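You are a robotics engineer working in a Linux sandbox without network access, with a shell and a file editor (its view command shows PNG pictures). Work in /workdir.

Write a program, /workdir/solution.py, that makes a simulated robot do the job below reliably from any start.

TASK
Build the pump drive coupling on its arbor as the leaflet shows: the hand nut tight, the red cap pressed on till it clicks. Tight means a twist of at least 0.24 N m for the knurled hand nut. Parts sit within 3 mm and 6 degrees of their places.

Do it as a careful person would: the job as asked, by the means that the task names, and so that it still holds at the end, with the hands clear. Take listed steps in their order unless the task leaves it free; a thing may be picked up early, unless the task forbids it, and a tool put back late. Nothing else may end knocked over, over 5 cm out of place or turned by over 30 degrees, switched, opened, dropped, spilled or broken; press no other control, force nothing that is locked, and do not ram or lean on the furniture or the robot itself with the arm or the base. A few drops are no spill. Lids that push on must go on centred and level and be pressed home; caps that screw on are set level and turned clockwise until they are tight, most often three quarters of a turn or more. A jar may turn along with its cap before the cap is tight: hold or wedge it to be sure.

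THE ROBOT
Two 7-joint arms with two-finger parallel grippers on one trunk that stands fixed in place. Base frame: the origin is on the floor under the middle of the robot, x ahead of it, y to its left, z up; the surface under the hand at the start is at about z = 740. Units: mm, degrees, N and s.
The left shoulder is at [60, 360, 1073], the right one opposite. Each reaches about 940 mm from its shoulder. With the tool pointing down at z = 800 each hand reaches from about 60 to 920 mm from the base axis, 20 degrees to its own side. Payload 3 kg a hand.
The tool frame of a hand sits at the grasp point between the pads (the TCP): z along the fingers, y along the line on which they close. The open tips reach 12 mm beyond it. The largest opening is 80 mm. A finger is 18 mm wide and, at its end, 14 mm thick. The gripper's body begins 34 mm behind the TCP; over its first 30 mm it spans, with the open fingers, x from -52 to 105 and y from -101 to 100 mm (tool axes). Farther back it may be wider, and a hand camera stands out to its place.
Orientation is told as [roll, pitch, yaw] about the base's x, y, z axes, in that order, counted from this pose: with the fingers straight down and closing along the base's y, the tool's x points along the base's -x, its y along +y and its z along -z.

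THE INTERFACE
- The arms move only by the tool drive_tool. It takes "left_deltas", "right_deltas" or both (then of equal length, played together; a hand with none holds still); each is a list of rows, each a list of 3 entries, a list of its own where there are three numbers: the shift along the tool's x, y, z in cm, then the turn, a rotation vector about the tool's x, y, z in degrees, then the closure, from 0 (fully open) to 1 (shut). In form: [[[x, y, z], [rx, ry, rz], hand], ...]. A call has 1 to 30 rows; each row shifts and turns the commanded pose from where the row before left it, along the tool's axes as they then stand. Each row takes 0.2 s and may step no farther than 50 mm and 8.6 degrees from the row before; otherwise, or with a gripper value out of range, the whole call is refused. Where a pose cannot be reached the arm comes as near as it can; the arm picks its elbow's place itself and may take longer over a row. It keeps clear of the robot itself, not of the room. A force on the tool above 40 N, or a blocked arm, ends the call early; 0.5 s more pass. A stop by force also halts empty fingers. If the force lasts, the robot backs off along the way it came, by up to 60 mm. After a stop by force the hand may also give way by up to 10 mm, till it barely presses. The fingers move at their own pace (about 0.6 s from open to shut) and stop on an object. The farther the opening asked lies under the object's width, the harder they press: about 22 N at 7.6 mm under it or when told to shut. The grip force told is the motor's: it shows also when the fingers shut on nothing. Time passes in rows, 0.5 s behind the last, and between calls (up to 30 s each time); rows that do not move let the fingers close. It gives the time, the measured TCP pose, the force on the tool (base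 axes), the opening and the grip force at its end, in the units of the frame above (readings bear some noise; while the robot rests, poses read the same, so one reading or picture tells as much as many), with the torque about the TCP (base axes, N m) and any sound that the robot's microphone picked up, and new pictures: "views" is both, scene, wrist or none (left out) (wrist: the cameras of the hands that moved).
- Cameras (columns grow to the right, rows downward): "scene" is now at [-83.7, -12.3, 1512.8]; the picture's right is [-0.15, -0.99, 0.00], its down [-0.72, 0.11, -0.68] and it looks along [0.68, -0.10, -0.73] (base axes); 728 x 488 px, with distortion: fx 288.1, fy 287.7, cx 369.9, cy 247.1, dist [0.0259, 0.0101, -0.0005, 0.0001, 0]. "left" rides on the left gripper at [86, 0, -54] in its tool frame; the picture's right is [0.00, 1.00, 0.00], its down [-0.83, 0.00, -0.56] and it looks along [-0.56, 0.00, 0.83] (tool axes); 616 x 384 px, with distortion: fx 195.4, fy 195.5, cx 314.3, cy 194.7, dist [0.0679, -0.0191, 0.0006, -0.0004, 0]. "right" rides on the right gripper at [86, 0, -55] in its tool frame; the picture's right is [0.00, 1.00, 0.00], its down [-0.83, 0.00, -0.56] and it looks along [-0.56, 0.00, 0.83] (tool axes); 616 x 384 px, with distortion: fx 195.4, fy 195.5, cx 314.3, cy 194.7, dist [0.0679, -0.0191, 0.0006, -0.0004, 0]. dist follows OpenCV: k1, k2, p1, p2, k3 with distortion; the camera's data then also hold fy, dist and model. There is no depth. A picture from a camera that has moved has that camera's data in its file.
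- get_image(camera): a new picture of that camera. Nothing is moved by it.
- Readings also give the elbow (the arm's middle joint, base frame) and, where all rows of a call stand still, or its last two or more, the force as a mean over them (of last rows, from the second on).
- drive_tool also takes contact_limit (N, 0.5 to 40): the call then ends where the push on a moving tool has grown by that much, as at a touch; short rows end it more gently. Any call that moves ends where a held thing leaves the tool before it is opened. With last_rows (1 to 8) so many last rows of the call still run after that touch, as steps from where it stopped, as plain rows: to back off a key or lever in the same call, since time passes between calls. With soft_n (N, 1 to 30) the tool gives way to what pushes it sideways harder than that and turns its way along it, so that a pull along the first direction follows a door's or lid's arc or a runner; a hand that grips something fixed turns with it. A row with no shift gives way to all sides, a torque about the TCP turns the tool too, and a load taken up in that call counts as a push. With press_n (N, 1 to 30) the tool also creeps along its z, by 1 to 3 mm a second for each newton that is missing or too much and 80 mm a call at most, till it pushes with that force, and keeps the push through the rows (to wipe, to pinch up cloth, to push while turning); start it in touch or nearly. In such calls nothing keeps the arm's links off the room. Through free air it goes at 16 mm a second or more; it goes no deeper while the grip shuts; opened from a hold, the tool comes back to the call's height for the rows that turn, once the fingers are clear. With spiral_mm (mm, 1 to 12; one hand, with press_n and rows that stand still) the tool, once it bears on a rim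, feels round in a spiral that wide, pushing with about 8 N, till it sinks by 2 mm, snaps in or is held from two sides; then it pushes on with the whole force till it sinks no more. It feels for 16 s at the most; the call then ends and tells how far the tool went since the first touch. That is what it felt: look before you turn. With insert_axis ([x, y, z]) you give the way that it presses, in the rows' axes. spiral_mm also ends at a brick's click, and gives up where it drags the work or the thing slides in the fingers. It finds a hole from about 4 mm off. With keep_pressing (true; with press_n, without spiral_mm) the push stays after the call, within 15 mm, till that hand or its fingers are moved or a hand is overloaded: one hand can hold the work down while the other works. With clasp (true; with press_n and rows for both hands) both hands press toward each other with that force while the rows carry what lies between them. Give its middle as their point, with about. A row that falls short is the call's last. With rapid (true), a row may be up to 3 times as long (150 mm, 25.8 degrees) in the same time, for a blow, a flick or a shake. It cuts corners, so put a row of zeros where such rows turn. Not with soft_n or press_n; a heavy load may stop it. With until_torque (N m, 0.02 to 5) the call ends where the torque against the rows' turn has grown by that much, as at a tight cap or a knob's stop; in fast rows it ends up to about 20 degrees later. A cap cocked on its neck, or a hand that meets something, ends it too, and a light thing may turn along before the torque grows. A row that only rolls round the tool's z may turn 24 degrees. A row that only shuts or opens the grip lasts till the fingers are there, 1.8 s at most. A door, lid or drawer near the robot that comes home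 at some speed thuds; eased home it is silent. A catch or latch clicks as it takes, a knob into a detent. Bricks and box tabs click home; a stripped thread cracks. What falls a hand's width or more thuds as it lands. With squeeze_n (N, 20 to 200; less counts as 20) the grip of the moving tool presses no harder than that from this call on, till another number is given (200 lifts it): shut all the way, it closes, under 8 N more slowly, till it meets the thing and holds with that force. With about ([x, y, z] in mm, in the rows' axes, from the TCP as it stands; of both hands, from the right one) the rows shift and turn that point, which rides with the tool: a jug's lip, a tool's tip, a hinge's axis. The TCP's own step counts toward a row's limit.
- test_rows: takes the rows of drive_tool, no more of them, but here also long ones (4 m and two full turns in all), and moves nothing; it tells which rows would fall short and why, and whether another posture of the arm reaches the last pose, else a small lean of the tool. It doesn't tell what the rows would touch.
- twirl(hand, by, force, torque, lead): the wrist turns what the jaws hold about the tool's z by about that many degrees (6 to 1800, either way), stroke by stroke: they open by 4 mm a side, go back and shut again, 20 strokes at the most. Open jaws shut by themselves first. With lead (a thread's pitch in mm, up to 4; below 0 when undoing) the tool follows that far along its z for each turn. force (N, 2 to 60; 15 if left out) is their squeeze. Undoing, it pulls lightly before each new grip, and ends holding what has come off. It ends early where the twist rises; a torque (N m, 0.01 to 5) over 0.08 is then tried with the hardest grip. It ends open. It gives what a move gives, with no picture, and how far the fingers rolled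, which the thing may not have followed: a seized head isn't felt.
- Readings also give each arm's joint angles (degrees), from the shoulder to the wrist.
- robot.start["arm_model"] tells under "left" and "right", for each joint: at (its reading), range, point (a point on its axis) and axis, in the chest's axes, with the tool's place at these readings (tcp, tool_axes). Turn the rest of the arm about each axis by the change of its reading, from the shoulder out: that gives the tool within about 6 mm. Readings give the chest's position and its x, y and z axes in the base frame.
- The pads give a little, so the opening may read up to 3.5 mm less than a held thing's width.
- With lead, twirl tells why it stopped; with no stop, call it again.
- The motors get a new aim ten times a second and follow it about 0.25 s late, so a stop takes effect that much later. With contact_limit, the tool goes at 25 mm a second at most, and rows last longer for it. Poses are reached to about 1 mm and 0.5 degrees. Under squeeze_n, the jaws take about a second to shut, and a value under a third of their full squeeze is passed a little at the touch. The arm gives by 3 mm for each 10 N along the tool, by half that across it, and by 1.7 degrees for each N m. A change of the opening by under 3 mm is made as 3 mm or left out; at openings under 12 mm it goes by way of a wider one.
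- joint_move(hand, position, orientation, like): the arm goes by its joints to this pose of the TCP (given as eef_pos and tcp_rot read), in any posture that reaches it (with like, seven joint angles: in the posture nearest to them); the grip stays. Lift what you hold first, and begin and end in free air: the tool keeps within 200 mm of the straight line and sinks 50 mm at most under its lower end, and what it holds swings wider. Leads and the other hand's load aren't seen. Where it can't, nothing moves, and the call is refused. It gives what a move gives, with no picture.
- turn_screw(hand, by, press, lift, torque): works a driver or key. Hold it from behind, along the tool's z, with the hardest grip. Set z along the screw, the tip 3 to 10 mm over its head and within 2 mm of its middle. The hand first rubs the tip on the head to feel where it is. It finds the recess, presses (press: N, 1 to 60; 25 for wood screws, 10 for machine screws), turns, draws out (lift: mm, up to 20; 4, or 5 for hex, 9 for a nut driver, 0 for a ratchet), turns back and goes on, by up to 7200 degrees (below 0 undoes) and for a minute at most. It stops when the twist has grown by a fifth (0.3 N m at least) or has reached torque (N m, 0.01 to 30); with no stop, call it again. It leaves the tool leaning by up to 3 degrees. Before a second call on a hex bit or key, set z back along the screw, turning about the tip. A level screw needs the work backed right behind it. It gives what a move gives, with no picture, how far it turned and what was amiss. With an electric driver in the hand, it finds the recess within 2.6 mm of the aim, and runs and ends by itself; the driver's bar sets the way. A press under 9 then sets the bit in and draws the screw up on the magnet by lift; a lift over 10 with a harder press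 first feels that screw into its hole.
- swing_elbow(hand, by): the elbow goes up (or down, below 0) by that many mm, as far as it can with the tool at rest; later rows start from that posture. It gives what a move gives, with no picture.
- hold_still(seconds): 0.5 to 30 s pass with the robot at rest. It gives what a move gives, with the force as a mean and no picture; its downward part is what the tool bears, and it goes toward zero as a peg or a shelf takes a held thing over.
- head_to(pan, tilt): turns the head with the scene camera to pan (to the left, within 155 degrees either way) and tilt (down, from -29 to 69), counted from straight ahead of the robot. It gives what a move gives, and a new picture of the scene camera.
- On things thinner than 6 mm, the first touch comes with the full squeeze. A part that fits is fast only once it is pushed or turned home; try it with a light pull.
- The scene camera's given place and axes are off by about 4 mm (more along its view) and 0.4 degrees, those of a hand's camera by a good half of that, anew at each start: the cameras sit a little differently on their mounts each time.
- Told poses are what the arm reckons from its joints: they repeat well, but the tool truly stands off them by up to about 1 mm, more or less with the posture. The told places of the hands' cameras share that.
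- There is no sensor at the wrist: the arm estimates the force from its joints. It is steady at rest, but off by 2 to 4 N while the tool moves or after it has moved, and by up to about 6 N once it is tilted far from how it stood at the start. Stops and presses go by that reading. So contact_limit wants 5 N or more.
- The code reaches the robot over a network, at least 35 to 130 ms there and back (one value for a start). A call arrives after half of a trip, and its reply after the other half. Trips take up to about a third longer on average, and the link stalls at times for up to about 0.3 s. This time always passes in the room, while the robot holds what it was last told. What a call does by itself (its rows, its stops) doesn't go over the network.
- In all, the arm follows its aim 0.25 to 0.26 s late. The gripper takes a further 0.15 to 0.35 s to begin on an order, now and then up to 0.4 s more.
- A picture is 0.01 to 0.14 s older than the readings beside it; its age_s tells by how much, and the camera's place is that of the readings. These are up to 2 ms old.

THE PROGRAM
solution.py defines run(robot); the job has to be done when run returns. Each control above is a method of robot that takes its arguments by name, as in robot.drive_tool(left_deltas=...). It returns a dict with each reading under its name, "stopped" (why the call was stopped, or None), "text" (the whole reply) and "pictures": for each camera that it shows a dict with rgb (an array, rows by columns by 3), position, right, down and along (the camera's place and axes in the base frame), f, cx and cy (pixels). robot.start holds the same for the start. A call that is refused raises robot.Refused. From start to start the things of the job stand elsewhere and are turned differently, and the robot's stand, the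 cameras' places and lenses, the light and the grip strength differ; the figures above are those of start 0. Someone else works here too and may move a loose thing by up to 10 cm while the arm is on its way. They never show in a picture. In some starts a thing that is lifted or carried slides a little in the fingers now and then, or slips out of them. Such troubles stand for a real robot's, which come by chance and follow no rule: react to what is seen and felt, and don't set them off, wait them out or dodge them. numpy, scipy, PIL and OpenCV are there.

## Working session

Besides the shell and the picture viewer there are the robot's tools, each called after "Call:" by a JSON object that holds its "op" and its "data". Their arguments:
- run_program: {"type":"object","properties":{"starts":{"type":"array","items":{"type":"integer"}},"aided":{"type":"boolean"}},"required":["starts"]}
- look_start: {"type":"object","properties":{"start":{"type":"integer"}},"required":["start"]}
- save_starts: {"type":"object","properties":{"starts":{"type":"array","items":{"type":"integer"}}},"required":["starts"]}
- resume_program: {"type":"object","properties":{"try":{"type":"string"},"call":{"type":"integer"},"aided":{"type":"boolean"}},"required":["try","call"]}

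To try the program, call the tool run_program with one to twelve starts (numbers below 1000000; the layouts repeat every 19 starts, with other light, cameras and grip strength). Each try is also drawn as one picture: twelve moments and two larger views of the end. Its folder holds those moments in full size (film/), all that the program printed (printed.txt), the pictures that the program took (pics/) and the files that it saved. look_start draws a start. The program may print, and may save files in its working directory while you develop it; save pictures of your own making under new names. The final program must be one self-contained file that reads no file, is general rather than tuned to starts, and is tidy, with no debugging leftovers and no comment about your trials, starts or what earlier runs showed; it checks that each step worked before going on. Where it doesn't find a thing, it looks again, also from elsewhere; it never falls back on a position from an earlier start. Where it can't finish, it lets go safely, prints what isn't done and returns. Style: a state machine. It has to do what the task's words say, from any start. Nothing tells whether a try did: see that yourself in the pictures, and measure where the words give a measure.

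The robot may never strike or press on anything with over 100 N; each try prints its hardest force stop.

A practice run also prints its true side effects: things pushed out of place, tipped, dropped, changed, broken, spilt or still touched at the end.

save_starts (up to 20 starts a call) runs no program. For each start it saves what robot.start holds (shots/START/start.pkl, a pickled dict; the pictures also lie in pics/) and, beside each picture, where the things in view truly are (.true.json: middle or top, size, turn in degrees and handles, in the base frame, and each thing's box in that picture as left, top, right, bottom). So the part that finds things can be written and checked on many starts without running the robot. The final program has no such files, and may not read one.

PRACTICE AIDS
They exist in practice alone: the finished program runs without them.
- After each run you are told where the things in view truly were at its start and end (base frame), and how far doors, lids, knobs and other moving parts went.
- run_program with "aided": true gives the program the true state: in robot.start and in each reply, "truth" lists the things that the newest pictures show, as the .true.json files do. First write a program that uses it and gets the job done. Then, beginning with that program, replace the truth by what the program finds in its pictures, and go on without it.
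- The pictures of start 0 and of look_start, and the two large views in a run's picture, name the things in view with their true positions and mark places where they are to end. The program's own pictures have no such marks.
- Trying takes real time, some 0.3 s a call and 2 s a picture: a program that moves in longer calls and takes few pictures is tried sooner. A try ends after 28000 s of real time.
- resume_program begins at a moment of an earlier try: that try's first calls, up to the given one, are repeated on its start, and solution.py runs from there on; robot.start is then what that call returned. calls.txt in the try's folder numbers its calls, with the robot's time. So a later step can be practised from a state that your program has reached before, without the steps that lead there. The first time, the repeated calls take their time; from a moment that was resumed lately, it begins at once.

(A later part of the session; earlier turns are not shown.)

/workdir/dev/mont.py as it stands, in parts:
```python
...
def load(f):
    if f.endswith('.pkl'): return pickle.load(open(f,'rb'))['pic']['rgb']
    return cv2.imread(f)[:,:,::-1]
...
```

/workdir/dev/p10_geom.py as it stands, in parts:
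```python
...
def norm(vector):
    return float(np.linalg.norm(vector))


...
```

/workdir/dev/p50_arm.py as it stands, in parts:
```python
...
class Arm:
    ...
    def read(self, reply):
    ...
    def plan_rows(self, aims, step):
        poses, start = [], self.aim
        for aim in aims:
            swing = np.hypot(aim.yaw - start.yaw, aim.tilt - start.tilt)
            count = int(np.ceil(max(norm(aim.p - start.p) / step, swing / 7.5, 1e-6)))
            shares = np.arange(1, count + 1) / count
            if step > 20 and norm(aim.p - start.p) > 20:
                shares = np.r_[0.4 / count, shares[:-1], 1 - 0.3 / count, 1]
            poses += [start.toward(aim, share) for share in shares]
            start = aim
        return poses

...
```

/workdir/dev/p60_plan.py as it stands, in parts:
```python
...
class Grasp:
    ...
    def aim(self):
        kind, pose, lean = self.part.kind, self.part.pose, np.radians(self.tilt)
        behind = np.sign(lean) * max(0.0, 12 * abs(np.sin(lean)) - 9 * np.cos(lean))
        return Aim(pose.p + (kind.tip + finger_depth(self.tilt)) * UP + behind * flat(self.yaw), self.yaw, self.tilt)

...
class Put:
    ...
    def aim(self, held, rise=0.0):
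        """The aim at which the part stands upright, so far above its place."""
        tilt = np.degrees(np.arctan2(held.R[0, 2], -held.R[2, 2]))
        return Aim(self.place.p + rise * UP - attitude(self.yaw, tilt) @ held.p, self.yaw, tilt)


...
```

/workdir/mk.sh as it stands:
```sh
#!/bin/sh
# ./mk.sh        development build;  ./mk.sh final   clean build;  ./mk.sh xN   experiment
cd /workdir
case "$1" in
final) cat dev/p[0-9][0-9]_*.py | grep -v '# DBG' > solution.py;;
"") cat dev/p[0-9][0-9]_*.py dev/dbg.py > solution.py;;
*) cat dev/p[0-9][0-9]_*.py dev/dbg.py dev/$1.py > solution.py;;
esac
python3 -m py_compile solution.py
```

Call:
{"op": "run_program", "data": {"starts": [0], "aided": true}}

```text
start 0: the program crashed; ended at 4 s after 2 calls; force stops 0; side effects: none; picture: runs/015_start0/film.png
truly, at the start (base frame, mm): drive pin middle [761.0, -117.0, 762.0], turned -132.0 degrees; coupling bush middle [554.0, -218.0, 757.0], turned 105.0 degrees; drive pin middle [662.0, 15.0, 762.0], turned -90.0 degrees; coupling bush middle [749.0, -57.0, 757.0], turned 65.0 degrees; drive pin middle [627.0, 174.0, 762.0], turned -58.0 degrees; coupling bush middle [827.0, -422.0, 757.0], turned -90.0 degrees; drive pin middle [464.0, -88.0, 762.0], turned -160.0 degrees; coupling bush middle [486.0, -396.0, 757.0], turned -148.0 degrees; square-bore drive hub middle [557.0, 62.0, 753.0], turned 66.0 degrees; spacer collar middle [639.0, 235.0, 745.0], turned 168.0 degrees; pump-side hub middle [682.0, -439.0, 756.0], turned -179.0 degrees; thrust washer middle [642.0, -346.0, 754.0], turned -85.0 degrees; knurled hand nut middle [661.0, -275.0, 748.0], turned 8.0 degrees; thread guard cap middle [785.0, 229.0, 747.0], turned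 -105.0 degrees; washer stand middle [642.0, -346.0, 746.0], turned -85.0 degrees; pin rack middle [725.0, 140.0, 750.0], turned -90.0 degrees
truly, at the end (base frame, mm): drive pin middle [761.0, -117.0, 762.0], turned -132.0 degrees; coupling bush middle [554.0, -218.0, 757.0], turned 105.0 degrees; drive pin middle [662.0, 15.0, 762.0], turned -90.0 degrees; coupling bush middle [749.0, -57.0, 757.0], turned 65.0 degrees; drive pin middle [627.0, 174.0, 762.0], turned -58.0 degrees; coupling bush middle [827.0, -422.0, 757.0], turned -90.0 degrees; drive pin middle [464.0, -88.0, 762.0], turned -160.0 degrees; coupling bush middle [486.0, -396.0, 757.0], turned -148.0 degrees; square-bore drive hub middle [557.0, 62.0, 753.0], turned 66.0 degrees; spacer collar middle [639.0, 235.0, 745.0], turned 168.0 degrees; pump-side hub middle [682.0, -439.0, 756.0], turned -179.0 degrees; thrust washer middle [642.0, -346.0, 754.0], turned -85.0 degrees; knurled hand nut middle [661.0, -275.0, 748.0], turned 8.0 degrees; thread guard cap middle [785.0, 229.0, 747.0], turned -105.0 degrees; inlet dust cap middle [565.0, 460.0, 748.0], turned -90.0 degrees; washer stand middle [642.0, -346.0, 746.0], turned -85.0 degrees
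STATE find_arbor drive hub 0.0
Traceback (most recent call last):
  File "solution.py", line 1262, in run
    Job(robot).run()
    ~~~~~~~~~~~~~~^^
  File "solution.py", line 917, in run
    state = state()
  File "solution.py", line 999, in find_arbor
    views = self.look_round(round_number)
  File "solution.py", line 989, in look_round
    self.go(arm, Aim([x + shift, (y + shift / 2) * arm.side, 950], yaw * arm.side))
    ~~~~~~~^^^^^^^^^^^^^^^^^^^^^^^^^^^^^^^^^^^^^^^^^^^^^^^^^^^^^^^^^^^^^^^^^^^^^^^^
  File "solution.py", line 977, in go
    way = self.way_to(arm, aim)
  File "solution.py", line 970, in way_to
    return across and [start] * (start.p[2] > arm.aim.p[2]) + across + [aim] * (end.p[2] > aim.p[2])
                      ~~~~~~~~^~~~~~~~~~~~~~~~~~~~~~~~~~~~~
TypeError: can't multiply sequence by non-int of type 'numpy.bool'
```

```bash
cd /workdir && python3 - <<'E'
s=open('dev/p70_job.py').read()
s=s.replace('''        return across and [start] * (start.p[2] > arm.aim.p[2]) + across + [aim] * (end.p[2] > aim.p[2])
''','''        return across and [start] + across + [aim]
''')
open('dev/p70_job.py','w').write(s)
s=open('dev/p50_arm.py').read()
s=s.replace('''            count = int(np.ceil(max(norm(aim.p - start.p) / step, swing / 7.5, 1e-6)))
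''','''            count = int(np.ceil(max(norm(aim.p - start.p) / step, swing / 7.5, 1e-6 * (aim is aims[-1]))))
''')
open('dev/p50_arm.py','w').write(s)
E
./mk.sh
```

```text
(no output)
```

Call:
{"op": "run_program", "data": {"starts": [0], "aided": true}}

```text
start 0: the program ran to its end; ended at 798 s after 463 calls; force stops 0; side effects: none; picture: runs/016_start0/film.png
truly, at the start (base frame, mm): drive pin middle [761.0, -117.0, 762.0], turned -132.0 degrees; coupling bush middle [554.0, -218.0, 757.0], turned 105.0 degrees; drive pin middle [662.0, 15.0, 762.0], turned -90.0 degrees; coupling bush middle [749.0, -57.0, 757.0], turned 65.0 degrees; drive pin middle [627.0, 174.0, 762.0], turned -58.0 degrees; coupling bush middle [827.0, -422.0, 757.0], turned -90.0 degrees; drive pin middle [464.0, -88.0, 762.0], turned -160.0 degrees; coupling bush middle [486.0, -396.0, 757.0], turned -148.0 degrees; square-bore drive hub middle [557.0, 62.0, 753.0], turned 66.0 degrees; spacer collar middle [639.0, 235.0, 745.0], turned 168.0 degrees; pump-side hub middle [682.0, -439.0, 756.0], turned -179.0 degrees; thrust washer middle [642.0, -346.0, 754.0], turned -85.0 degrees; knurled hand nut middle [661.0, -275.0, 748.0], turned 8.0 degrees; thread guard cap middle [785.0, 229.0, 747.0], turned -105.0 degrees; washer stand middle [642.0, -346.0, 746.0], turned -85.0 degrees; pin rack middle [725.0, 140.0, 750.0], turned -90.0 degrees
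truly, at the end (base frame, mm): drive pin middle [609.0, -141.0, 788.0], turned -74.0 degrees; coupling bush middle [609.0, -141.0, 793.0], turned -106.0 degrees; coupling bush middle [661.0, -141.0, 793.0], turned -149.0 degrees; drive pin middle [661.0, -89.0, 788.0], turned 32.0 degrees; coupling bush middle [609.0, -89.0, 793.0], turned -23.0 degrees; drive pin middle [609.0, -89.0, 788.0], turned -123.0 degrees; coupling bush middle [661.0, -89.0, 793.0], turned -142.0 degrees; square-bore drive hub middle [635.0, -115.0, 777.0], turned -90.0 degrees; pump-side hub middle [635.0, -114.0, 816.0], turned 180.0 degrees; thrust washer middle [634.0, -114.0, 834.0], turned -51.0 degrees; knurled hand nut middle [635.0, -115.0, 844.0], turned 26.0 degrees; thread guard cap middle [635.0, -115.0, 863.0], turned -176.0 degrees; inlet dust cap middle [565.0, 460.0, 748.0], turned -90.0 degrees; washer stand middle [642.0, -346.0, 746.0], turned -85.0 degrees; wide clamping sleeve middle [565.0, 535.0, 756.0], turned -90.0 degrees
roke 220.0 105.24 34.2 [1.2 2.8 0.6] [-0.07 -0.21 -0.16]
STATE screw nut 549.6
  stroke 220.0 104.17 34.2 [ 1.3  5.8 -0.1] [-0.32 -0.08 -0.22]
STATE screw nut 566.9
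  stroke 220.0 103.1 34.2 [ 0.2  4.5 -0.2] [-0.1  -0.26 -0.19]
STATE screw nut 584.6
  stroke 220.0 102.03 34.2 [ 2.7  2.4 -3.4] [-0.03 -0.05 -0.15]
STATE screw nut 601.3
  stroke 220.0 100.96 34.2 [0.7 1.8 1. ] [ 0.12 -0.07 -0.16]
STATE screw nut 618.9
  stroke 220.0 99.89 34.2 [1.2 2.7 1. ] [ 0.08 -0.23 -0.27]
STATE screw nut 635.8
  stroke 220.0 98.82 34.2 [1.  4.4 1.4] [-0.27 -0.37 -0.26]
STATE screw nut 652.5
  stroke 220.0 97.75 34.2 [ 0.9  3.3 -0.4] [-0.05 -0.29 -0.14]
STATE screw nut 670.4
  stroke 220.0 96.68 34.2 [2.1 1.8 1. ] [-0.02 -0.03 -0.15]
STATE screw nut 687.1
   [421] stopped in row 13 (right hand): the torque grew by the amount asked; the commanded pose is now the measured one
  stroke 85.83 95.61 34.2 [-2.2  2.4  0.5] [-0.23 -0.22 -0.38]
STATE screw nut 700.8
  stroke 220.0 95.2 35.0 [-0.6  4.4 -0.2] [-0.46 -0.09  0.  ]
STATE screw nut 716.3
  stroke 220.0 94.13 35.0 [2.1 2.2 2.6] [-0.28 -0.09  0.09]
STATE screw nut 736.0
   [435] stopped in row 11 (right hand): the torque grew by the amount asked; the commanded pose is now the measured one
  stroke 66.83 93.06 35.0 [-0.6 -1.9  1.7] [ 0.17 -0.08 -0.02]
STATE screw nut 749.3
   [439] stopped in row 3 (right hand): the torque grew by the amount asked; the commanded pose is now the measured one
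  stroke 6.13 92.73 34.6 [-1.2  1.   2.3] [-0.26 -0.12 -0.17]
   pic 442
  nut [ 0.4  -1.44 95.37] 0.6 err [-1.5 -1.5 -0.9] tilt 0
STATE choose cap 757.8
  grasp left [785.89 229.4  755.02] 10 0 38 [np.float64(6.9)]
STATE approach cap 757.8
   pic 447
   nb cap [ 0.6   1.43 -0.  ] 0.9 19
   nb pin rack [ 0.55  0.98 -0.08] 0.14 124
   pic 449
  close [-0.26  1.17 -0.01] 0.0 0.88 30 err [ 0.6  1.6 -0.3] tilt 0
STATE grip cap 771.6
  width 16.0 held [-0.15 -0.   15.49]
STATE carry cap 774.9
  put -60 0.0
STATE align cap 780.7
   pic 455
  register [ 3.17  1.28 -0.12] 0.92 115
  inhand [0.32 0.13 0.4 ] [ 0. -1.  0.] 0.88 0.64 32 err [ 0.8  1.1 -0.6] tilt 0
STATE insert cap 784.5
  down 1.4 False [-1.9  1.6  6.3] [ 0.07 -0.61]
STATE press_cap cap 786.7
  press 1.32 
   [459] heard: snap
  press 0.12 snap
STATE release cap 789.9
STATE inspect cap 793.9
   pic 462
  register [ 0.09 -0.03  0.1 ] 0.98 100
  inspect [-0.15  0.09 -0.72] -0.0 0.83 53 err [ 1.3  1.3 -1.3] tilt 0
STATE choose None 793.9
STATE finish None 793.9
The coupling is built.
```

```bash
cd /workdir; grep -v "^STATE\|   pic\|   nb" runs/016_start0/printed.txt | head -175 | cut -c1-190; ls runs/016_start0 | grep -v pkl
```

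```text
  calib [ 633.73 -116.41  739.84] -0.46 0.82 [ 1.53  0.63 -3.09 -0.06  0.12  0.07]
  calib [ 636.25 -113.71  739.87] 0.16 0.77 [ 3.81 -0.64  0.28 -0.41  0.12  0.02]
   stock leaflet [ 805.55 -142.25  740.12] 1 1.0 err [-90.5  -1.3  -1.4] tilt 0 yaw 0.1
   stock pin rack [732.6  140.49 739.98] 0 0.35 err [ 7.6  0.5 -0. ] tilt 0 yaw -0.1
   stock washer stand [ 640.46 -346.8   740.04] 5 1.0 err [-1.5 -0.8  0. ] tilt 0 yaw -0.2
   stock drive hub [557.36  62.18 739.96] 66 0.74 err [ 0.4  0.2 -0.2] tilt 0 yaw 0.2
   stock pump hub [ 680.4  -440.2   739.79] 0 0.77 err [-1.6 -1.2 -0.5] tilt 0 yaw -0.6
   stock bush [ 483.18 -397.    740.  ] 0 0.93 err [-2.8 -1.  -0.5] tilt 0
   stock bush [ 823.16 -423.72  740.  ] 0 0.83 err [-3.8 -1.7 -0.5] tilt 0
   stock bush [ 554.03 -217.73  739.98] 0 0.81 err [ 0.   0.3 -0.5] tilt 0
   stock bush [749.01 -58.27 739.98] 0 0.8 err [ 0.  -1.3 -0.5] tilt 0
   stock cap [786.49 229.49 740.01] 0 0.89 err [ 1.5  0.5 -0.3] tilt 0
   stock collar [640.5  236.24 740.  ] 0 0.91 err [ 1.5  1.2 -0.1] tilt 0
   stock nut [ 659.43 -275.28  740.  ] 0 0.75 err [-1.6 -0.3 -0.1] tilt 0
   stock washer [ 639.75 -346.77  751.99] 0 0.72 err [-2.3 -0.8 -0.2] tilt 0
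   stock pin [464.49 -88.37 740.  ] 0 0.83 err [ 0.5 -0.4 -0.5] tilt 0
   stock pin [ 761.57 -117.76  739.99] 0 0.77 err [ 0.6 -0.8 -0.5] tilt 0
   stock pin [662.49  14.97 740.  ] 0 0.77 err [ 0.5 -0.  -0.5] tilt 0
   stock pin [628.7  174.16 739.99] 0 0.69 err [ 1.7  0.2 -0.5] tilt 0
   TEST right hand would fall short: row 3, 4, 5, 6 (row 3: the arm would meet the other arm; short by 85.0 mm and 33.0 degrees; another posture of the arm reaches the last pose)
   TEST right hand would fall short: row 3, 4, 5, 6 (row 3: the arm would meet the other arm; short by 86.0 mm and 31.0 degrees; another posture of the arm reaches the last pose)
   TEST right hand would fall short: row 2, 3, 4, 5 (row 2: the arm would meet the other arm; short by 13.0 mm and 4.0 degrees; another posture of the arm reaches the last pose)
   TEST right hand would fall short: row 3, 4, 5, 6 (row 3: the arm would meet the other arm; short by 86.0 mm and 29.0 degrees; another posture of the arm reaches the last pose)
   TEST right hand would fall short: row 3, 4, 5, 6 (row 3: the arm would meet the other arm; short by 85.0 mm and 34.0 degrees; another posture of the arm reaches the last pose)
   TEST right hand would fall short: row 2, 3, 4, 5 (row 2: the arm would meet the other arm; short by 13.0 mm and 4.0 degrees; another posture of the arm reaches the last pose)
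   TEST right hand would fall short: row 3, 4, 5, 6, 7 (row 3: the arm would meet the other arm; short by 43.0 mm and 19.0 degrees; another posture of the arm reaches the last pose)
   TEST right hand would fall short: row 3, 4, 5, 6, 7 (row 3: the arm would meet the other arm; short by 43.0 mm and 20.0 degrees; another posture of the arm reaches the last pose)
  grasp left [559.45  62.55 768.81] 10 45 62 [np.float64(15.5)]
  close [-0.2   0.62 -0.09] 66.44 0.84 205 err [ 0.2  0.8 -0.3] tilt 0 yaw 0.4
  width 39.5 held [-19.42   0.    21.93]
  put -146.12 0.0
  register [0.   0.   0.13] 0.0 0
  inhand [ 0.67 -0.13  1.06] [ 0.   -0.11  0.  ] 0.83 0.86 226 err [0.1 1.  0.1] tilt 0 yaw 0.1
  down 0.3 False [-0.6  0.1 -0.4] [-0.21 -0.21]
  register [0.46 0.24 0.09] 0.78 195
  inspect [0.1  0.34 0.69] 0.98 0.79 196 err [1.8 1.9 0.4] tilt 0 yaw 1.1
  grasp left [640.5  236.24 754.  ] -70 0 57 [np.float64(16.4)]
  close [-0.59  0.28  0.02] 0.0 0.69 80 err [ 0.9  1.5 -0.1] tilt 0
  width 34.6 held [ 0.33 -0.   14.59]
  put -75 34.0
  register [-0.64 -0.45 -0.25] 0.88 241
  inhand [ 0.21  0.21 -1.49] [0.  0.6 0. ] 0.77 0.43 114 err [ 0.1  0.6 -1.4] tilt 0
   [73] stopped in row 20 (left hand): F changed by as much as was asked; ..
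  down 37.6 True [-0.6  0.2  0.4] [0.02 0.09]
  down 37.5 False [-2.2  1.4  5.6] [0.02 0.09]
  register [ 0.18  0.12 -0.21] 0.9 261
  inspect [ 0.   -0.23  0.51] 0.0 0.8 40 err [ 1.3 -0.  -0.1] tilt 0
   TEST right hand would fall short: row 3, 4 (row 3: the arm would meet the other arm; short by 111.0 mm and 35.0 degrees; another posture of the arm reaches the last pose)
   TEST right hand would fall short: row 3, 4 (row 3: the arm would meet the other arm; short by 111.0 mm and 31.0 degrees; another posture of the arm reaches the last pose)
   TEST right hand would fall short: row 3, 4, 5 (row 3: the arm would meet the other arm; short by 24.0 mm and 9.0 degrees; another posture of the arm reaches the last pose)
   TEST right hand would fall short: row 3, 4 (row 3: the arm would meet the other arm; short by 111.0 mm and 26.0 degrees; no clear posture reaches the last pose from here; it does with the
   TEST right hand would fall short: row 3, 4, 5 (row 3: the arm would meet the other arm; short by 24.0 mm and 9.0 degrees; another posture of the arm reaches the last pose)
   TEST right hand would fall short: row 3, 4 (row 3: the arm would meet the other arm; short by 110.0 mm and 22.0 degrees; no clear posture reaches the last pose from here; it does with the
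   TEST right hand would fall short: row 3, 4, 5 (row 3: the arm would meet the other arm; short by 25.0 mm and 10.0 degrees; another posture of the arm reaches the last pose)
   TEST right hand would fall short: row 2, 3 (row 2: the arm would meet the other arm; short by 111.0 mm and 18.0 degrees; no clear posture reaches the last pose from here; it does with the
   TEST right hand would fall short: row 3, 4, 5 (row 3: the arm would meet the other arm; short by 26.0 mm and 12.0 degrees; another posture of the arm reaches the last pose)
   TEST right hand would fall short: row 2, 3 (row 2: the arm would meet the other arm; short by 109.0 mm and 14.0 degrees; no clear posture reaches the last pose from here; it does with the
   TEST right hand would fall short: row 3, 4, 5 (row 3: the arm would meet the other arm; short by 28.0 mm and 14.0 degrees; another posture of the arm reaches the last pose)
   TEST right hand would fall short: row 2, 3 (row 2: the arm would meet the other arm; short by 108.0 mm and 10.0 degrees; no clear posture reaches the last pose from here; it does with the
   TEST right hand would fall short: row 2, 3 (row 2: the arm would meet the other arm; short by 292.0 mm and 13.0 degrees; no clear posture reaches the last pose from here)
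   TEST right hand would fall short: row 2, 3 (row 2: the arm would meet the other arm; short by 298.0 mm and 0.0 degrees; no clear posture reaches the last pose from here)
   TEST right hand would fall short: row 2, 3 (row 2: the arm would meet the other arm; short by 300.0 mm and 7.0 degrees; no clear posture reaches the last pose from here)
   TEST right hand would fall short: row 2, 3 (row 2: the arm would meet the other arm; short by 297.0 mm and 7.0 degrees; no clear posture reaches the last pose from here)
   TEST right hand would fall short: row 2, 3 (row 2: the arm would meet the other arm; short by 297.0 mm and 14.0 degrees; no clear posture reaches the last pose from here)
   TEST right hand would fall short: row 3, 4, 5, 6 (row 3: the arm would meet the other arm; short by 13.0 mm and 5.0 degrees; no clear posture reaches the last pose from here)
   TEST right hand would fall short: row 2, 3 (row 2: the arm would meet the other arm; short by 292.0 mm and 13.0 degrees; no clear posture reaches the last pose from here)
   TEST right hand would fall short: row 2, 3 (row 2: the arm would meet the other arm; short by 298.0 mm and 0.0 degrees; no clear posture reaches the last pose from here)
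   TEST right hand would fall short: row 2, 3 (row 2: the arm would meet the other arm; short by 300.0 mm and 7.0 degrees; no clear posture reaches the last pose from here)
   TEST right hand would fall short: row 2, 3 (row 2: the arm would meet the other arm; short by 297.0 mm and 7.0 degrees; no clear posture reaches the last pose from here)
   TEST right hand would fall short: row 3, 4, 5, 6 (row 3: the arm would meet the other arm; short by 12.0 mm and 5.0 degrees; no clear posture reaches the last pose from here)
   TEST right hand would fall short: row 2, 3 (row 2: the arm would meet the other arm; short by 297.0 mm and 14.0 degrees; no clear posture reaches the last pose from here)
   TEST right hand would fall short: row 3, 4, 5 (row 3: the arm would meet the other arm; short by 143.0 mm and 39.0 degrees; no clear posture reaches the last pose from here; it does with 
   TEST right hand would fall short: row 3, 4, 5 (row 3: the arm would meet the other arm; short by 143.0 mm and 42.0 degrees; another posture of the arm reaches the last pose)
   TEST right hand would fall short: row 3, 4, 5 (row 3: the arm would meet the other arm; short by 143.0 mm and 36.0 degrees; no clear posture reaches the last pose from here; it does with 
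   TEST right hand would fall short: row 3, 4, 5, 6 (row 3: the arm would meet the other arm; short by 70.0 mm and 22.0 degrees; another posture of the arm reaches the last pose)
   TEST right hand would fall short: row 3, 4, 5, 6 (row 3: the arm would meet the other arm; short by 71.0 mm and 25.0 degrees; no clear posture reaches the last pose from here; it does wit
   TEST right hand would fall short: row 3, 4, 5, 6 (row 3: the arm would meet the other arm; short by 70.0 mm and 26.0 degrees; no clear posture reaches the last pose from here; it does wit
   TEST right hand would fall short: row 3, 4, 5 (row 3: the arm would meet the other arm; short by 143.0 mm and 33.0 degrees; no clear posture reaches the last pose from here; it does with 
   TEST right hand would fall short: row 3, 4, 5, 6 (row 3: the arm would meet the other arm; short by 70.0 mm and 28.0 degrees; no clear posture reaches the last pose from here; it does wit
   TEST right hand would fall short: row 2, 3, 4 (row 2: the arm would meet the other arm; short by 85.0 mm and 10.0 degrees; no clear posture reaches the last pose from here; it does with t
   TEST right hand would fall short: row 3, 4, 5 (row 3: the arm would meet the other arm; short by 133.0 mm and 33.0 degrees; no clear posture reaches the last pose from here)
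   TEST right hand would fall short: row 2, 3 (row 2: the arm would meet the other arm; short by 309.0 mm and 29.0 degrees; no clear posture reaches the last pose from here)
   TEST right hand would fall short: row 3, 4, 5 (row 3: the arm would meet the other arm; short by 133.0 mm and 36.0 degrees; no clear posture reaches the last pose from here)
   TEST right hand would fall short: row 3, 4, 5, 6, 7 (row 3: the arm would meet the other arm; short by 79.0 mm and 27.0 degrees; another posture of the arm reaches the last pose)
   TEST right hand would fall short: row 3, 4, 5, 6, 7 (row 3: the arm would meet the other arm; short by 79.0 mm and 26.0 degrees; another posture of the arm reaches the last pose)
   TEST right hand would fall short: row 3, 4, 5, 6, 7 (row 3: the arm would meet the other arm; short by 79.0 mm and 29.0 degrees; another posture of the arm reaches the last pose)
   TEST right hand would fall short: row 3, 4, 5, 6 (row 3: the arm would meet the other arm; short by 136.0 mm and 41.0 degrees; another posture of the arm reaches the last pose)
   TEST right hand would fall short: row 3, 4, 5, 6, 7 (row 3: the arm would meet the other arm; short by 79.0 mm and 30.0 degrees; another posture of the arm reaches the last pose)
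   TEST right hand would fall short: row 3, 4, 5, 6 (row 3: the arm would meet the other arm; short by 136.0 mm and 39.0 degrees; another posture of the arm reaches the last pose)
  grasp left [628.7  174.16 777.99] -60 0 34 [np.float64(11.2)]
  close [-0.48  1.62 -0.05] 0.0 0.78 37 err [ 1.2  1.8 -0.6] tilt 0
  width 11.4 held [ 0.23  0.   37.95]
  put 30 0.0
  register [ 0.53  0.29 -0.22] 0.8 257
  inhand [-1.75  0.03 -0.16] [-0.   -2.18  0.  ] 0.65 0.42 27 err [ 0.4  0.9 -0.5] tilt 0
  host [-0.08 -0.19  0.38] -0.31 0.86 279
   [132] stopped in row 7 (left hand): F changed by as much as was asked; ..
  down 1.1 True [-0.5 -0.5  1.9] [-0.51 -0.39]
  register [ 0.02  0.07 -0.13] 0.82 239
  inspect [0.04 0.11 0.46] 0.0 0.69 36 err [ 0.7  1.4 -0.9] tilt 0
   TEST right hand would fall short: row 3, 4 (row 3: the arm would meet the other arm; short by 80.0 mm and 25.0 degrees; no clear posture reaches the last pose from here; it does with the 
   TEST right hand would fall short: row 3, 4 (row 3: the arm would meet the other arm; short by 80.0 mm and 22.0 degrees; no clear posture reaches the last pose from here; it does with the 
   TEST right hand would fall short: row 4, 5 (row 4: the arm would meet the other arm; short by 82.0 mm and 29.0 degrees; another posture of the arm reaches the last pose)
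   TEST right hand would fall short: row 3, 4 (row 3: the arm would meet the other arm; short by 81.0 mm and 19.0 degrees; no clear posture reaches the last pose from here; it does with the 
   TEST right hand would fall short: row 4, 5 (row 4: the arm would meet the other arm; short by 87.0 mm and 34.0 degrees; another posture of the arm reaches the last pose)
   TEST right hand would fall short: row 3, 4 (row 3: the arm would meet the other arm; short by 80.0 mm and 16.0 degrees; no clear posture reaches the last pose from here; it does with the 
   TEST right hand would fall short: row 3, 4, 5 (row 3: the arm would meet the other arm; short by 5.0 mm and 2.0 degrees; another posture of the arm reaches the last pose)
   TEST right hand would fall short: row 2, 3 (row 2: the arm would meet the other arm; short by 80.0 mm and 13.0 degrees; no clear posture reaches the last pose from here; it does with the 
   TEST right hand would fall short: row 3, 4, 5 (row 3: the arm would meet the other arm; short by 10.0 mm and 5.0 degrees; another posture of the arm reaches the last pose)
   TEST right hand would fall short: row 2, 3 (row 2: the arm would meet the other arm; short by 78.0 mm and 11.0 degrees; no clear posture reaches the last pose from here; it does with the 
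   TEST right hand would fall short: row 3, 4, 5 (row 3: the arm would meet the other arm; short by 14.0 mm and 7.0 degrees; another posture of the arm reaches the last pose)
   TEST right hand would fall short: row 2, 3 (row 2: the arm would meet the other arm; short by 77.0 mm and 7.0 degrees; no clear posture reaches the last pose from here; it does with the t
   TEST right hand would fall short: row 4, 5, 6 (row 4: the arm would meet the other arm; short by 84.0 mm and 30.0 degrees; no clear posture reaches the last pose from here)
   TEST right hand would fall short: row 4, 5, 6 (row 4: the arm would meet the other arm; short by 90.0 mm and 35.0 degrees; no clear posture reaches the last pose from here)
   TEST right hand would fall short: row 4, 5, 6 (row 4: the arm would meet the other arm; short by 93.0 mm and 38.0 degrees; no clear posture reaches the last pose from here)
   TEST right hand would fall short: row 2, 3 (row 2: the arm would meet the other arm; short by 267.0 mm and 12.0 degrees; no clear posture reaches the last pose from here)
   TEST right hand would fall short: row 4, 5, 6, 7 (row 4: the arm would meet the other arm; short by 33.0 mm and 14.0 degrees; no clear posture reaches the last pose from here; it does wit
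   TEST right hand would fall short: row 2, 3 (row 2: the arm would meet the other arm; short by 272.0 mm and 7.0 degrees; no clear posture reaches the last pose from here)
   TEST right hand would fall short: row 4, 5, 6, 7 (row 4: the arm would meet the other arm; short by 35.0 mm and 16.0 degrees; no clear posture reaches the last pose from here)
   TEST right hand would fall short: row 4, 5, 6 (row 4: the arm would meet the other arm; short by 84.0 mm and 30.0 degrees; no clear posture reaches the last pose from here)
   TEST right hand would fall short: row 4, 5, 6, 7 (row 4: the arm would meet the other arm; short by 35.0 mm and 17.0 degrees; no clear posture reaches the last pose from here)
   TEST right hand would fall short: row 4, 5, 6 (row 4: the arm would meet the other arm; short by 90.0 mm and 35.0 degrees; no clear posture reaches the last pose from here)
   TEST right hand would fall short: row 4, 5, 6 (row 4: the arm would meet the other arm; short by 90.0 mm and 31.0 degrees; no clear posture reaches the last pose from here)
   TEST right hand would fall short: row 4, 5, 6, 7 (row 4: the arm would meet the other arm; short by 35.0 mm and 17.0 degrees; no clear posture reaches the last pose from here; it does wit
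   TEST right hand would fall short: row 3, 4, 5 (row 3: the arm would meet the other arm; short by 130.0 mm and 36.0 degrees; no clear posture reaches the last pose from here; it does with 
   TEST right hand would fall short: row 3, 4, 5 (row 3: the arm would meet the other arm; short by 131.0 mm and 39.0 degrees; no clear posture reaches the last pose from here; it does with 
   TEST right hand would fall short: row 3, 4, 5 (row 3: the arm would meet the other arm; short by 131.0 mm and 33.0 degrees; no clear posture reaches the last pose from here; it does with 
   TEST right hand would fall short: row 3, 4, 5, 6 (row 3: the arm would meet the other arm; short by 58.0 mm and 18.0 degrees; no clear posture reaches the last pose from here; it does wit
   TEST right hand would fall short: row 3, 4, 5, 6 (row 3: the arm would meet the other arm; short by 58.0 mm and 20.0 degrees; no clear posture reaches the last pose from here; it does wit
   TEST right hand would fall short: row 3, 4, 5, 6 (row 3: the arm would meet the other arm; short by 57.0 mm and 21.0 degrees; no clear posture reaches the last pose from here; it does wit
   TEST right hand would fall short: row 3, 4, 5 (row 3: the arm would meet the other arm; short by 130.0 mm and 30.0 degrees; no clear posture reaches the last pose from here)
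   TEST right hand would fall short: row 3, 4, 5 (row 3: the arm would meet the other arm; short by 128.0 mm and 27.0 degrees; no clear posture reaches the last pose from here)
   TEST right hand would fall short: row 2, 3, 4 (row 2: the arm would meet the other arm; short by 54.0 mm and 10.0 degrees; no clear posture reaches the last pose from here)
   TEST right hand would fall short: row 3, 4, 5, 6 (row 3: the arm would meet the other arm; short by 56.0 mm and 22.0 degrees; no clear posture reaches the last pose from here; it does wit
   TEST right hand would fall short: row 3, 4, 5 (row 3: the arm would meet the other arm; short by 137.0 mm and 42.0 degrees; no clear posture reaches the last pose from here; it does with 
   TEST right hand would fall short: row 3, 4, 5, 6 (row 3: the arm would meet the other arm; short by 64.0 mm and 21.0 degrees; another posture of the arm reaches the last pose)
   stock leaflet [ 805.55 -142.25  740.12] 1 1.0 err [-90.5  -1.3  -1.4] tilt 0 yaw 0.1
   stock pin rack [735.43 140.82 739.99] 0 0.36 err [10.4  0.8 -0. ] tilt 0 yaw -0.0
   stock washer stand [ 640.69 -346.33  739.95] 5 1.0 err [-1.3 -0.3 -0.1] tilt 0 yaw 0.2
   stock pump hub [ 679.54 -440.96  739.86] 90 0.79 err [-2.5 -2.  -0.4] tilt 0 yaw -0.7
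   stock bush [ 483.58 -398.19  739.97] 0 0.93 err [-2.4 -2.2 -0.5] tilt 0
   stock bush [ 824.62 -424.77  740.01] 0 0.77 err [-2.4 -2.8 -0.5] tilt 0
   stock bush [749.95 -56.71 740.  ] 0 0.73 err [ 1.   0.3 -0.5] tilt 0
   stock bush [ 552.53 -218.82  740.  ] 0 0.7 err [-1.5 -0.8 -0.5] tilt 0
   stock cap [785.89 229.4  740.02] 0 0.87 err [ 0.9  0.4 -0.3] tilt 0
   stock nut [ 659.19 -275.08  739.99] 0 0.84 err [-1.8 -0.1 -0.1] tilt 0
   stock washer [ 639.88 -346.67  751.99] 0 0.91 err [-2.1 -0.7 -0.2] tilt 0
   stock pin [464.65 -88.52 740.  ] 0 0.85 err [ 0.6 -0.5 -0.5] tilt 0
   stock pin [ 761.93 -118.15  739.99] 0 0.77 err [ 0.9 -1.1 -0.5] tilt 0
   stock pin [662.83  15.64 740.  ] 0 0.66 err [ 0.8  0.6 -0.5] tilt 0
  grasp right [464.65 -88.52 779.92] 80 15 34 [np.float64(5.9)]
  close [-2.4  -1.13 -0.02] 0.0 0.59 30 err [-1.7 -1.7 -0.5] tilt 0
  width 11.4 held [-10.49  -0.    39.04]
  put 120 0.0
  register [-1.47 -2.78  0.28] 0.37 228
  inhand [-0.92  0.51 -0.42] [ 0.   -0.66 -0.  ] 0.7 0.42 22 err [ 0.  -1.  -1.1] tilt 1
  host [-1.94  0.06 -0.09] -0.05 0.91 198
  down 0.1 False [ 1.3 -1.1  2.1] [ 0.39 -0.03]
  register [-2.43  0.01  0.14] 0.89 243
  inspect [ 1.16  0.38 -0.98] 0.0 0.79 38 err [-2.  -0.4 -1.9] tilt 0
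   TEST left hand would fall short: row 3, 4 (row 3: the arm would meet the other arm; short by 61.0 mm and 10.0 degrees; no clear posture reaches the last pose from here; it does with the t
   TEST left hand would fall short: row 3, 4 (row 3: the arm would meet the other arm; short by 42.0 mm and 8.0 degrees; no clear posture reaches the last pose from here; it does with the to
   TEST left hand would fall short: row 3, 4 (row 3: the arm would meet the other arm; short by 74.0 mm and 11.0 degrees; no clear posture reaches the last pose from here; it does with the t
   TEST left hand would fall short: row 4, 5 (row 4: the arm would meet the other arm; short by 23.0 mm and 5.0 degrees; no clear posture reaches the last pose from here; it does with the to
   TEST left hand would fall short: row 5 (row 5: the arm would meet the other arm; short by 133.0 mm and 0.0 degrees; no clear posture reaches the last pose from here; it does with the tool
   TEST left hand would fall short: row 5 (row 5: the arm would meet the other arm; short by 133.0 mm and 0.0 degrees; no clear posture reaches the last pose from here; it does with the tool
   TEST left hand would fall short: row 5 (row 5: the arm would meet the other arm; short by 133.0 mm and 0.0 degrees; no clear posture reaches the last pose from here; it does with the tool
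   TEST left hand would fall short: row 5 (row 5: the arm would meet the other arm; short by 133.0 mm and 0.0 degrees; no clear posture reaches the last pose from here; it does with the tool
   TEST left hand would fall short: row 6 (row 6: the arm would meet the other arm; short by 133.0 mm and 0.0 degrees; no clear posture reaches the last pose from here; it does with the tool
   TEST left hand would fall short: row 6 (row 6: the arm would meet the other arm; short by 133.0 mm and 0.0 degrees; no clear posture reaches the last pose from here; it does with the tool
   TEST left hand would fall short: row 3, 4 (row 3: the arm would meet the other arm; short by 90.0 mm and 11.0 degrees; no clear posture reaches the last pose from here; it does with the t
   TEST left hand would fall short: row 4, 5 (row 4: the arm would meet the other arm; short by 81.0 mm and 20.0 degrees; no clear posture reaches the last pose from here; it does with the t
  grasp right [ 761.93 -118.15  780.89] 150 30 34 [np.float64(13.3)]
  close [-2.51 -0.22  0.  ] 0.0 0.82 23 err [-1.6 -1.4 -0.5] tilt 0
  width 11.4 held [-20.63   0.    35.67]
calls.txt
film
film.png
pics
printed.txt
solution.py
```

View /workdir/runs/016_start0/film.png

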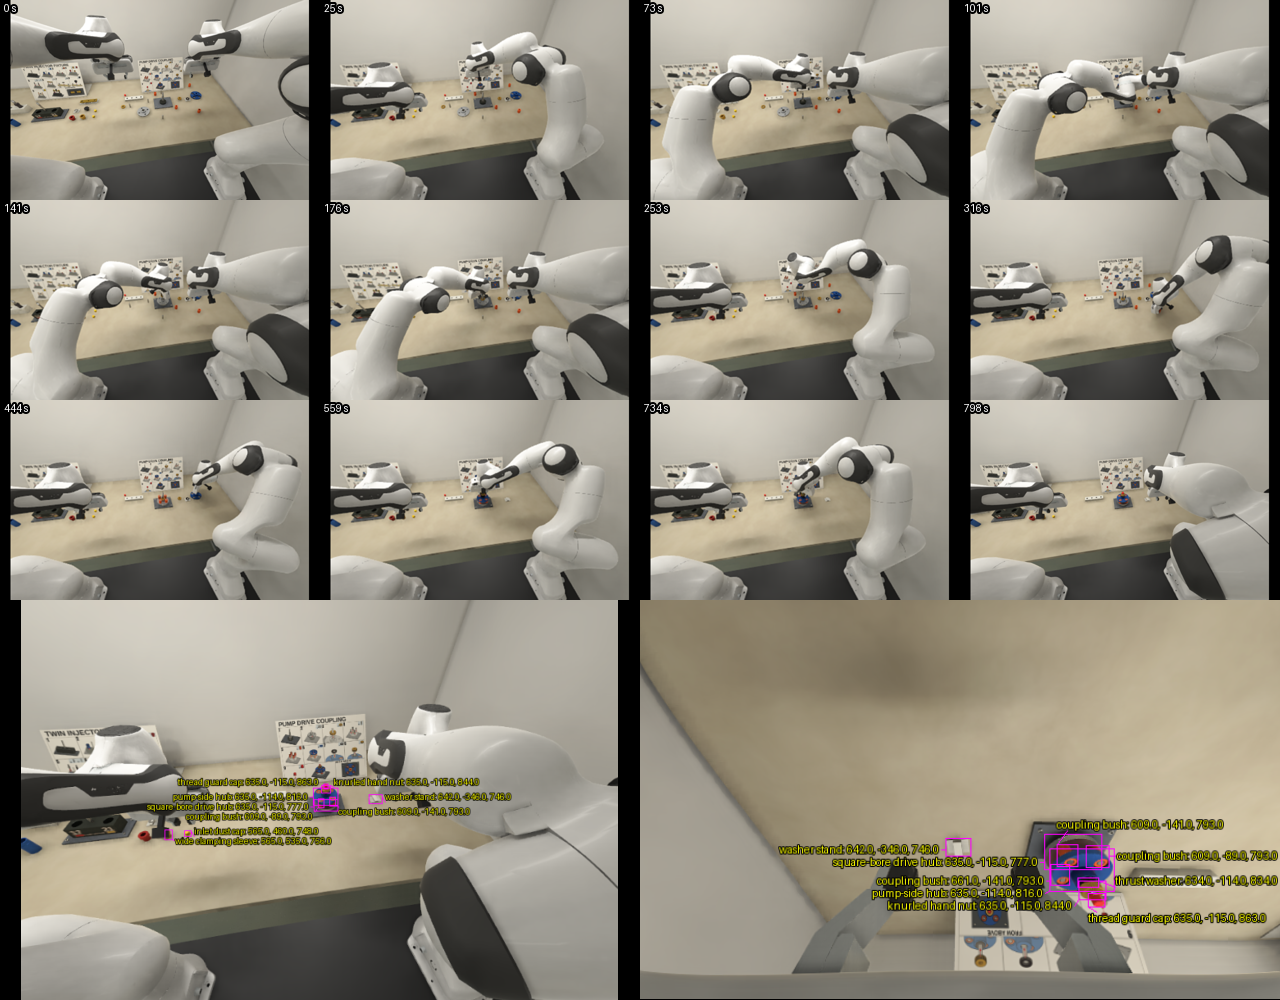

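```bash
cd /workdir && grep -h "   nb" runs/016_start0/printed.txt | awk '{print $2,$3,$(NF-1),$NF}' | sed 's/\[[^ ]*//' | sort | awk '{k=$1; a[k]=a[k]" "$(NF-1)"/"$NF} END{for(k in a) print k,a[k]}'; grep -v "^STATE\|   pic\|   nb\|TEST\|stock\|  grasp\|  width\|  put" runs/016_start0/printed.txt | sed -n 30,110p | cut -c1-150; python3 - <<'E'
import pickle,glob
for f in sorted(glob.glob('/workdir/runs/016_start0/v*_r_*.pkl'))[::5]:
    L=pickle.load(open(f,'rb'))['last']; print(f[-12:-4],L['right_eef_pos'],L['right_elbow'],L['right_joint angles'])
print(L['right_eef_pos'],L['right_elbow'],L['left_elbow'])
E
```

```text
cap  0.9/19 0.91/17 0.96/13
washer  0.79/39 0.84/28 0.85/22 0.89/32 1.0/29 0.65/42 0.7/34 0.73/30 0.73/39 0.79/27 0.88/60
nut  0.81/28 0.81/35 0.86/29 0.86/35 0.87/37 0.88/35 0.88/36 0.89/45
pump  0.79/118 0.85/175 0.85/72
drive  0.75/130
bush  0.0/0 0.0/0 0.89/27 0.93/30 0.94/34 0.95/28 0.95/31 0.95/35 0.98/28 0.98/43
pin  0.0/0 0.23/15 0.63/14 0.64/20 0.67/15 0.82/19 0.85/17 0.9/17 0.9/17 0.92/17 0.92/21 1.0/10 0.0/0 0.14/124 0.2/54 0.31/91 0.33/99 0.41/83
collar  0.0/0 0.93/40
  register [-2.43  0.01  0.14] 0.89 243
  inspect [ 1.16  0.38 -0.98] 0.0 0.79 38 err [-2.  -0.4 -1.9] tilt 0
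  close [-2.51 -0.22  0.  ] 0.0 0.82 23 err [-1.6 -1.4 -0.5] tilt 0
  register [0.23 0.31 0.38] 0.77 233
  inhand [-1.01 -0.16 -0.63] [ 0.   -1.02 -0.  ] 0.76 0.52 22 err [-0.5 -0.7  0.2] tilt 1
  host [ 1.72 -0.2   0.03] -0.28 0.93 121
   [229] stopped in row 7 (right hand): F changed by as much as was asked; ..
  down 0.5 True [2.1 0.5 0.6] [0.64 0.26]
  register [-0.01  0.02  0.26] 0.88 224
  inspect [-0.25  0.24  0.25] 0.0 0.53 38 err [-1.6 -0.6 -0.1] tilt 0
  close [-2.58 -1.94 -0.01] 0.0 0.74 30 err [-1.7 -1.3 -0.5] tilt 0
  register [ 0.84 -0.07 -0.67] 0.82 241
  inhand [-0.46 -0.83  0.37] [ 0.   -1.17 -0.  ] 0.8 0.28 37 err [ 0.3 -1.  -0.8] tilt 1
  host [-0.07 -0.14  0.14] -0.08 0.91 157
   [246] stopped in row 7 (right hand): F changed by as much as was asked; ..
  down 0.3 True [0.4 2.9 0.5] [0.66 0.29]
  register [-0.15 -0.05  0.1 ] 0.84 229
  inspect [-0.44 -0.55 -0.19] 0.0 0.66 26 err [-0.9 -0.9 -1.1] tilt 0
  close [ 0.32  0.89 -0.03] 0.0 0.92 61 err [-2.1 -1.3 -0.6] tilt 0
  register [-0.58  0.08  0.04] 0.89 225
  inhand [-0.35  0.35  0.32] [ 0.    1.15 -0.  ] 0.78 0.79 69 err [-1.5 -1.4 -1.5] tilt 0
  host [0. 0. 0.] 0.0 0.0 0
   [262] stopped in row 6 (right hand): F changed by as much as was asked; ..
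  down 31.4 True [-0.1 -0.2 -0.2] [ 0.65 -0.62]
  down -0.0 False [-0.1  0.4  1.7] [ 0.29 -0.78]
  register [-0.07  0.2  -0.25] 0.88 237
  inspect [0. 0. 0.] 0.0 0.0 0 err [-1.3 -0.  -1.1] tilt 0
  close [-0.31  0.93  0.  ] 0.0 0.8 65 err [-2.7 -1.8 -0.5] tilt 0
  register [ 0.05 -0.72  0.  ] 0.86 192
  inhand [-2.95  1.04  0.96] [-0.   -2.13  0.  ] 0.72 0.34 94 err [ 0.5 -3.   0.3] tilt 0
  host [ 0.95  0.15 -0.  ] -0.0 0.77 26
   [279] stopped in row 5 (right hand): F changed by as much as was asked; ..
  down 33.9 True [-0.1 -0.8 -1.4] [0.27 0.38]
  down 8.0 False [1.1 0.1 1. ] [0.02 0.3 ]
  register [ 0.08 -0.01  0.09] 0.87 188
  inspect [ 0.1  -0.51 -1.17] 0.0 0.83 54 err [-2.  -0.2 -2.2] tilt 0
  close [-0.57 -0.52 -0.01] 0.0 0.85 57 err [-2.  -1.3 -0.5] tilt 0
  register [0.18 0.43 0.43] 0.85 218
  inhand [-2.65  0.04 -1.05] [-0.   -1.72  0.  ] 0.83 0.24 81 err [ 0.6 -0.4 -0.5] tilt 0
  host [0. 0. 0.] 0.0 0.0 0
   [298] stopped in row 5 (right hand): F changed by as much as was asked; ..
  down 33.8 True [-0.1  2.1  0.3] [ 0.03 -0.25]
  down 0.5 False [0.3 1.9 5.4] [0.9  0.35]
  register [ 0.02 -0.04  0.05] 0.83 228
  inspect [ 0.72 -0.57 -0.15] -0.0 0.97 34 err [-1.5 -1.4 -0.7] tilt 0
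  close [-2.58 -1.96  0.03] 0.0 0.91 56 err [-1.6 -1.7 -0.5] tilt 0
  register [ 0.48 -0.2  -0.19] 0.84 192
  inhand [ 0.85 -0.88  0.48] [-0.   -1.22 -0.  ] 0.9 0.33 87 err [-0.1 -1.8 -0.5] tilt 1
  host [0. 0. 0.] 0.0 0.0 0
   [316] stopped in row 17 (right hand): F changed by as much as was asked; ..
  down 0.4 True [-0.3  1.2 -0.2] [1.12 0.33]
  register [-0.08  0.02  0.02] 0.84 221
  inspect [0.04 0.59 0.71] 0.0 0.95 56 err [-1.8 -1.5  0. ] tilt 0
  close [0.55 0.04 0.3 ] 90.71 0.75 293 err [-1.9 -1.9 -0.1] tilt 0 yaw -0.3
  register [-0.76 -0.21  0.13] 0.94 94
  inhand [-0.76  0.3  -0.12] [-0.   -0.31 -0.  ] 0.86 0.86 368 err [-1.5 -2.3 -0.3] tilt 0 yaw -0.2
  down 4.8 False [ 1.2 -1.1 -1.2] [ 0.11 -0.4 ]
  register [ 0.02  0.11 -0.09] 0.91 189
  inspect [0.53 0.51 0.08] 0.49 0.73 370 err [-1.3 -1.8 -0.4] tilt 0 yaw -0.7
  close [ 0.04 -0.1   0.02] 0.0 0.85 56 err [-2.1 -0.8 -0.2] tilt 0
  register [-0.32  0.11  0.04] 0.94 167
  inhand [-0.48  0.48 -0.14] [-0.    0.12  0.  ] 0.75 0.72 89 err [-1.3 -1.5 -0.2] tilt 1
  down 8.0 False [ 0.6  1.3 -0.1] [0.09 0.02]
  register [ 0.32 -0.2  -0.04] 0.95 179
  inspect [-0.47  0.32  0.08] 0.0 0.9 40 err [-1.3 -2.1 -0.3] tilt 0
  close [-0.61 -1.67  0.04] 0.0 0.74 70 err [-2.4 -1.7 -0.1] tilt 0
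  register [ 0.16  0.44 -0.08] 0.67 131
  inhand [-0.13  1.18  0.38] [ 0.    0.76 -0.  ] 0.88 0.54 111 err [ 0.  -2.2  0.6] tilt 0
   [364] stopped in row 11 (right hand): F changed by as much as was asked; ..
  down 0.9 True [3.9 0.2 1.8] [ 1.31 -0.72]
  register [-0.17  0.96  0.05] 0.89 121
  inspect [ 0.49 -0.43 -1.03] 0.0 0.75 85 err [-1.4 -0.5 -0.8] tilt 0
  stroke 220.0 106.31 34.2 [4.  1.1 0.2] [ 0.16  0.04 -0.2 ]
  stroke 220.0 105.24 34.2 [1.2 2.8 0.6] [-0.07 -0.21 -0.16]
  stroke 220.0 104.17 34.2 [ 1.3  5.8 -0.1] [-0.32 -0.08 -0.22]
  stroke 220.0 103.1 34.2 [ 0.2  4.5 -0.2] [-0.1  -0.26 -0.19]
  stroke 220.0 102.03 34.2 [ 2.7  2.4 -3.4] [-0.03 -0.05 -0.15]
  stroke 220.0 100.96 34.2 [0.7 1.8 1. ] [ 0.12 -0.07 -0.16]
  stroke 220.0 99.89 34.2 [1.2 2.7 1. ] [ 0.08 -0.23 -0.27]
  stroke 220.0 98.82 34.2 [1.  4.4 1.4] [-0.27 -0.37 -0.26]
  stroke 220.0 97.75 34.2 [ 0.9  3.3 -0.4] [-0.05 -0.29 -0.14]
/v013_r_ [470.2, -329.8, 950.3] [73.1, -354.1, 1399.0] [0.0, -12.3, 4.3, 152.4, 1.3, 39.7, 3.3]
/v023_r_ [635.1, -122.3, 905.0] [267.2, -323.1, 1323.1] [1.8, 26.2, 22.0, 110.5, -13.3, 45.9, -58.9]
/v188_r_ [424.7, -67.7, 949.8] [91.0, -293.9, 1390.9] [-23.3, -6.4, 62.3, 142.0, 8.8, 41.3, 52.2]
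/v219_r_ [762.0, -117.9, 930.7] [333.1, -356.0, 1253.1] [-11.2, 45.3, 43.8, 90.3, -70.7, 55.0, -87.5]
/v237_r_ [662.8, 15.5, 815.5] [351.9, -277.0, 1191.9] [5.9, 56.9, 39.5, 82.0, -55.2, 62.8, -56.9]
/v260_r_ [660.4, -89.6, 850.5] [341.8, -315.9, 1232.1] [-0.4, 48.4, 33.8, 85.3, -31.0, 70.7, -2.6]
/v283_r_ [606.9, -88.5, 852.4] [310.8, -373.0, 1281.3] [-16.6, 39.2, 45.6, 111.7, -39.0, 46.0, -53.9]
/v305_r_ [750.3, -56.3, 930.0] [329.2, -335.0, 1256.7] [-5.8, 43.7, 38.9, 91.8, -67.8, 43.1, -102.3]
/v324_r_ [679.5, -441.5, 809.6] [295.2, -468.1, 1272.0] [-32.7, 38.9, 25.9, 108.9, -26.0, 38.2, -41.0]
/v346_r_ [632.9, -116.4, 887.1] [287.1, -350.0, 1308.0] [-9.3, 31.3, 34.6, 110.3, -23.9, 45.7, -6.6]
/v367_r_ [633.5, -116.1, 902.3] [288.0, -368.0, 1307.0] [-16.0, 32.5, 42.4, 109.6, -28.7, 48.9, -48.6]
[633.5, -116.1, 902.3] [288.0, -368.0, 1307.0] [-30.0, 427.0, 1380.2]
```

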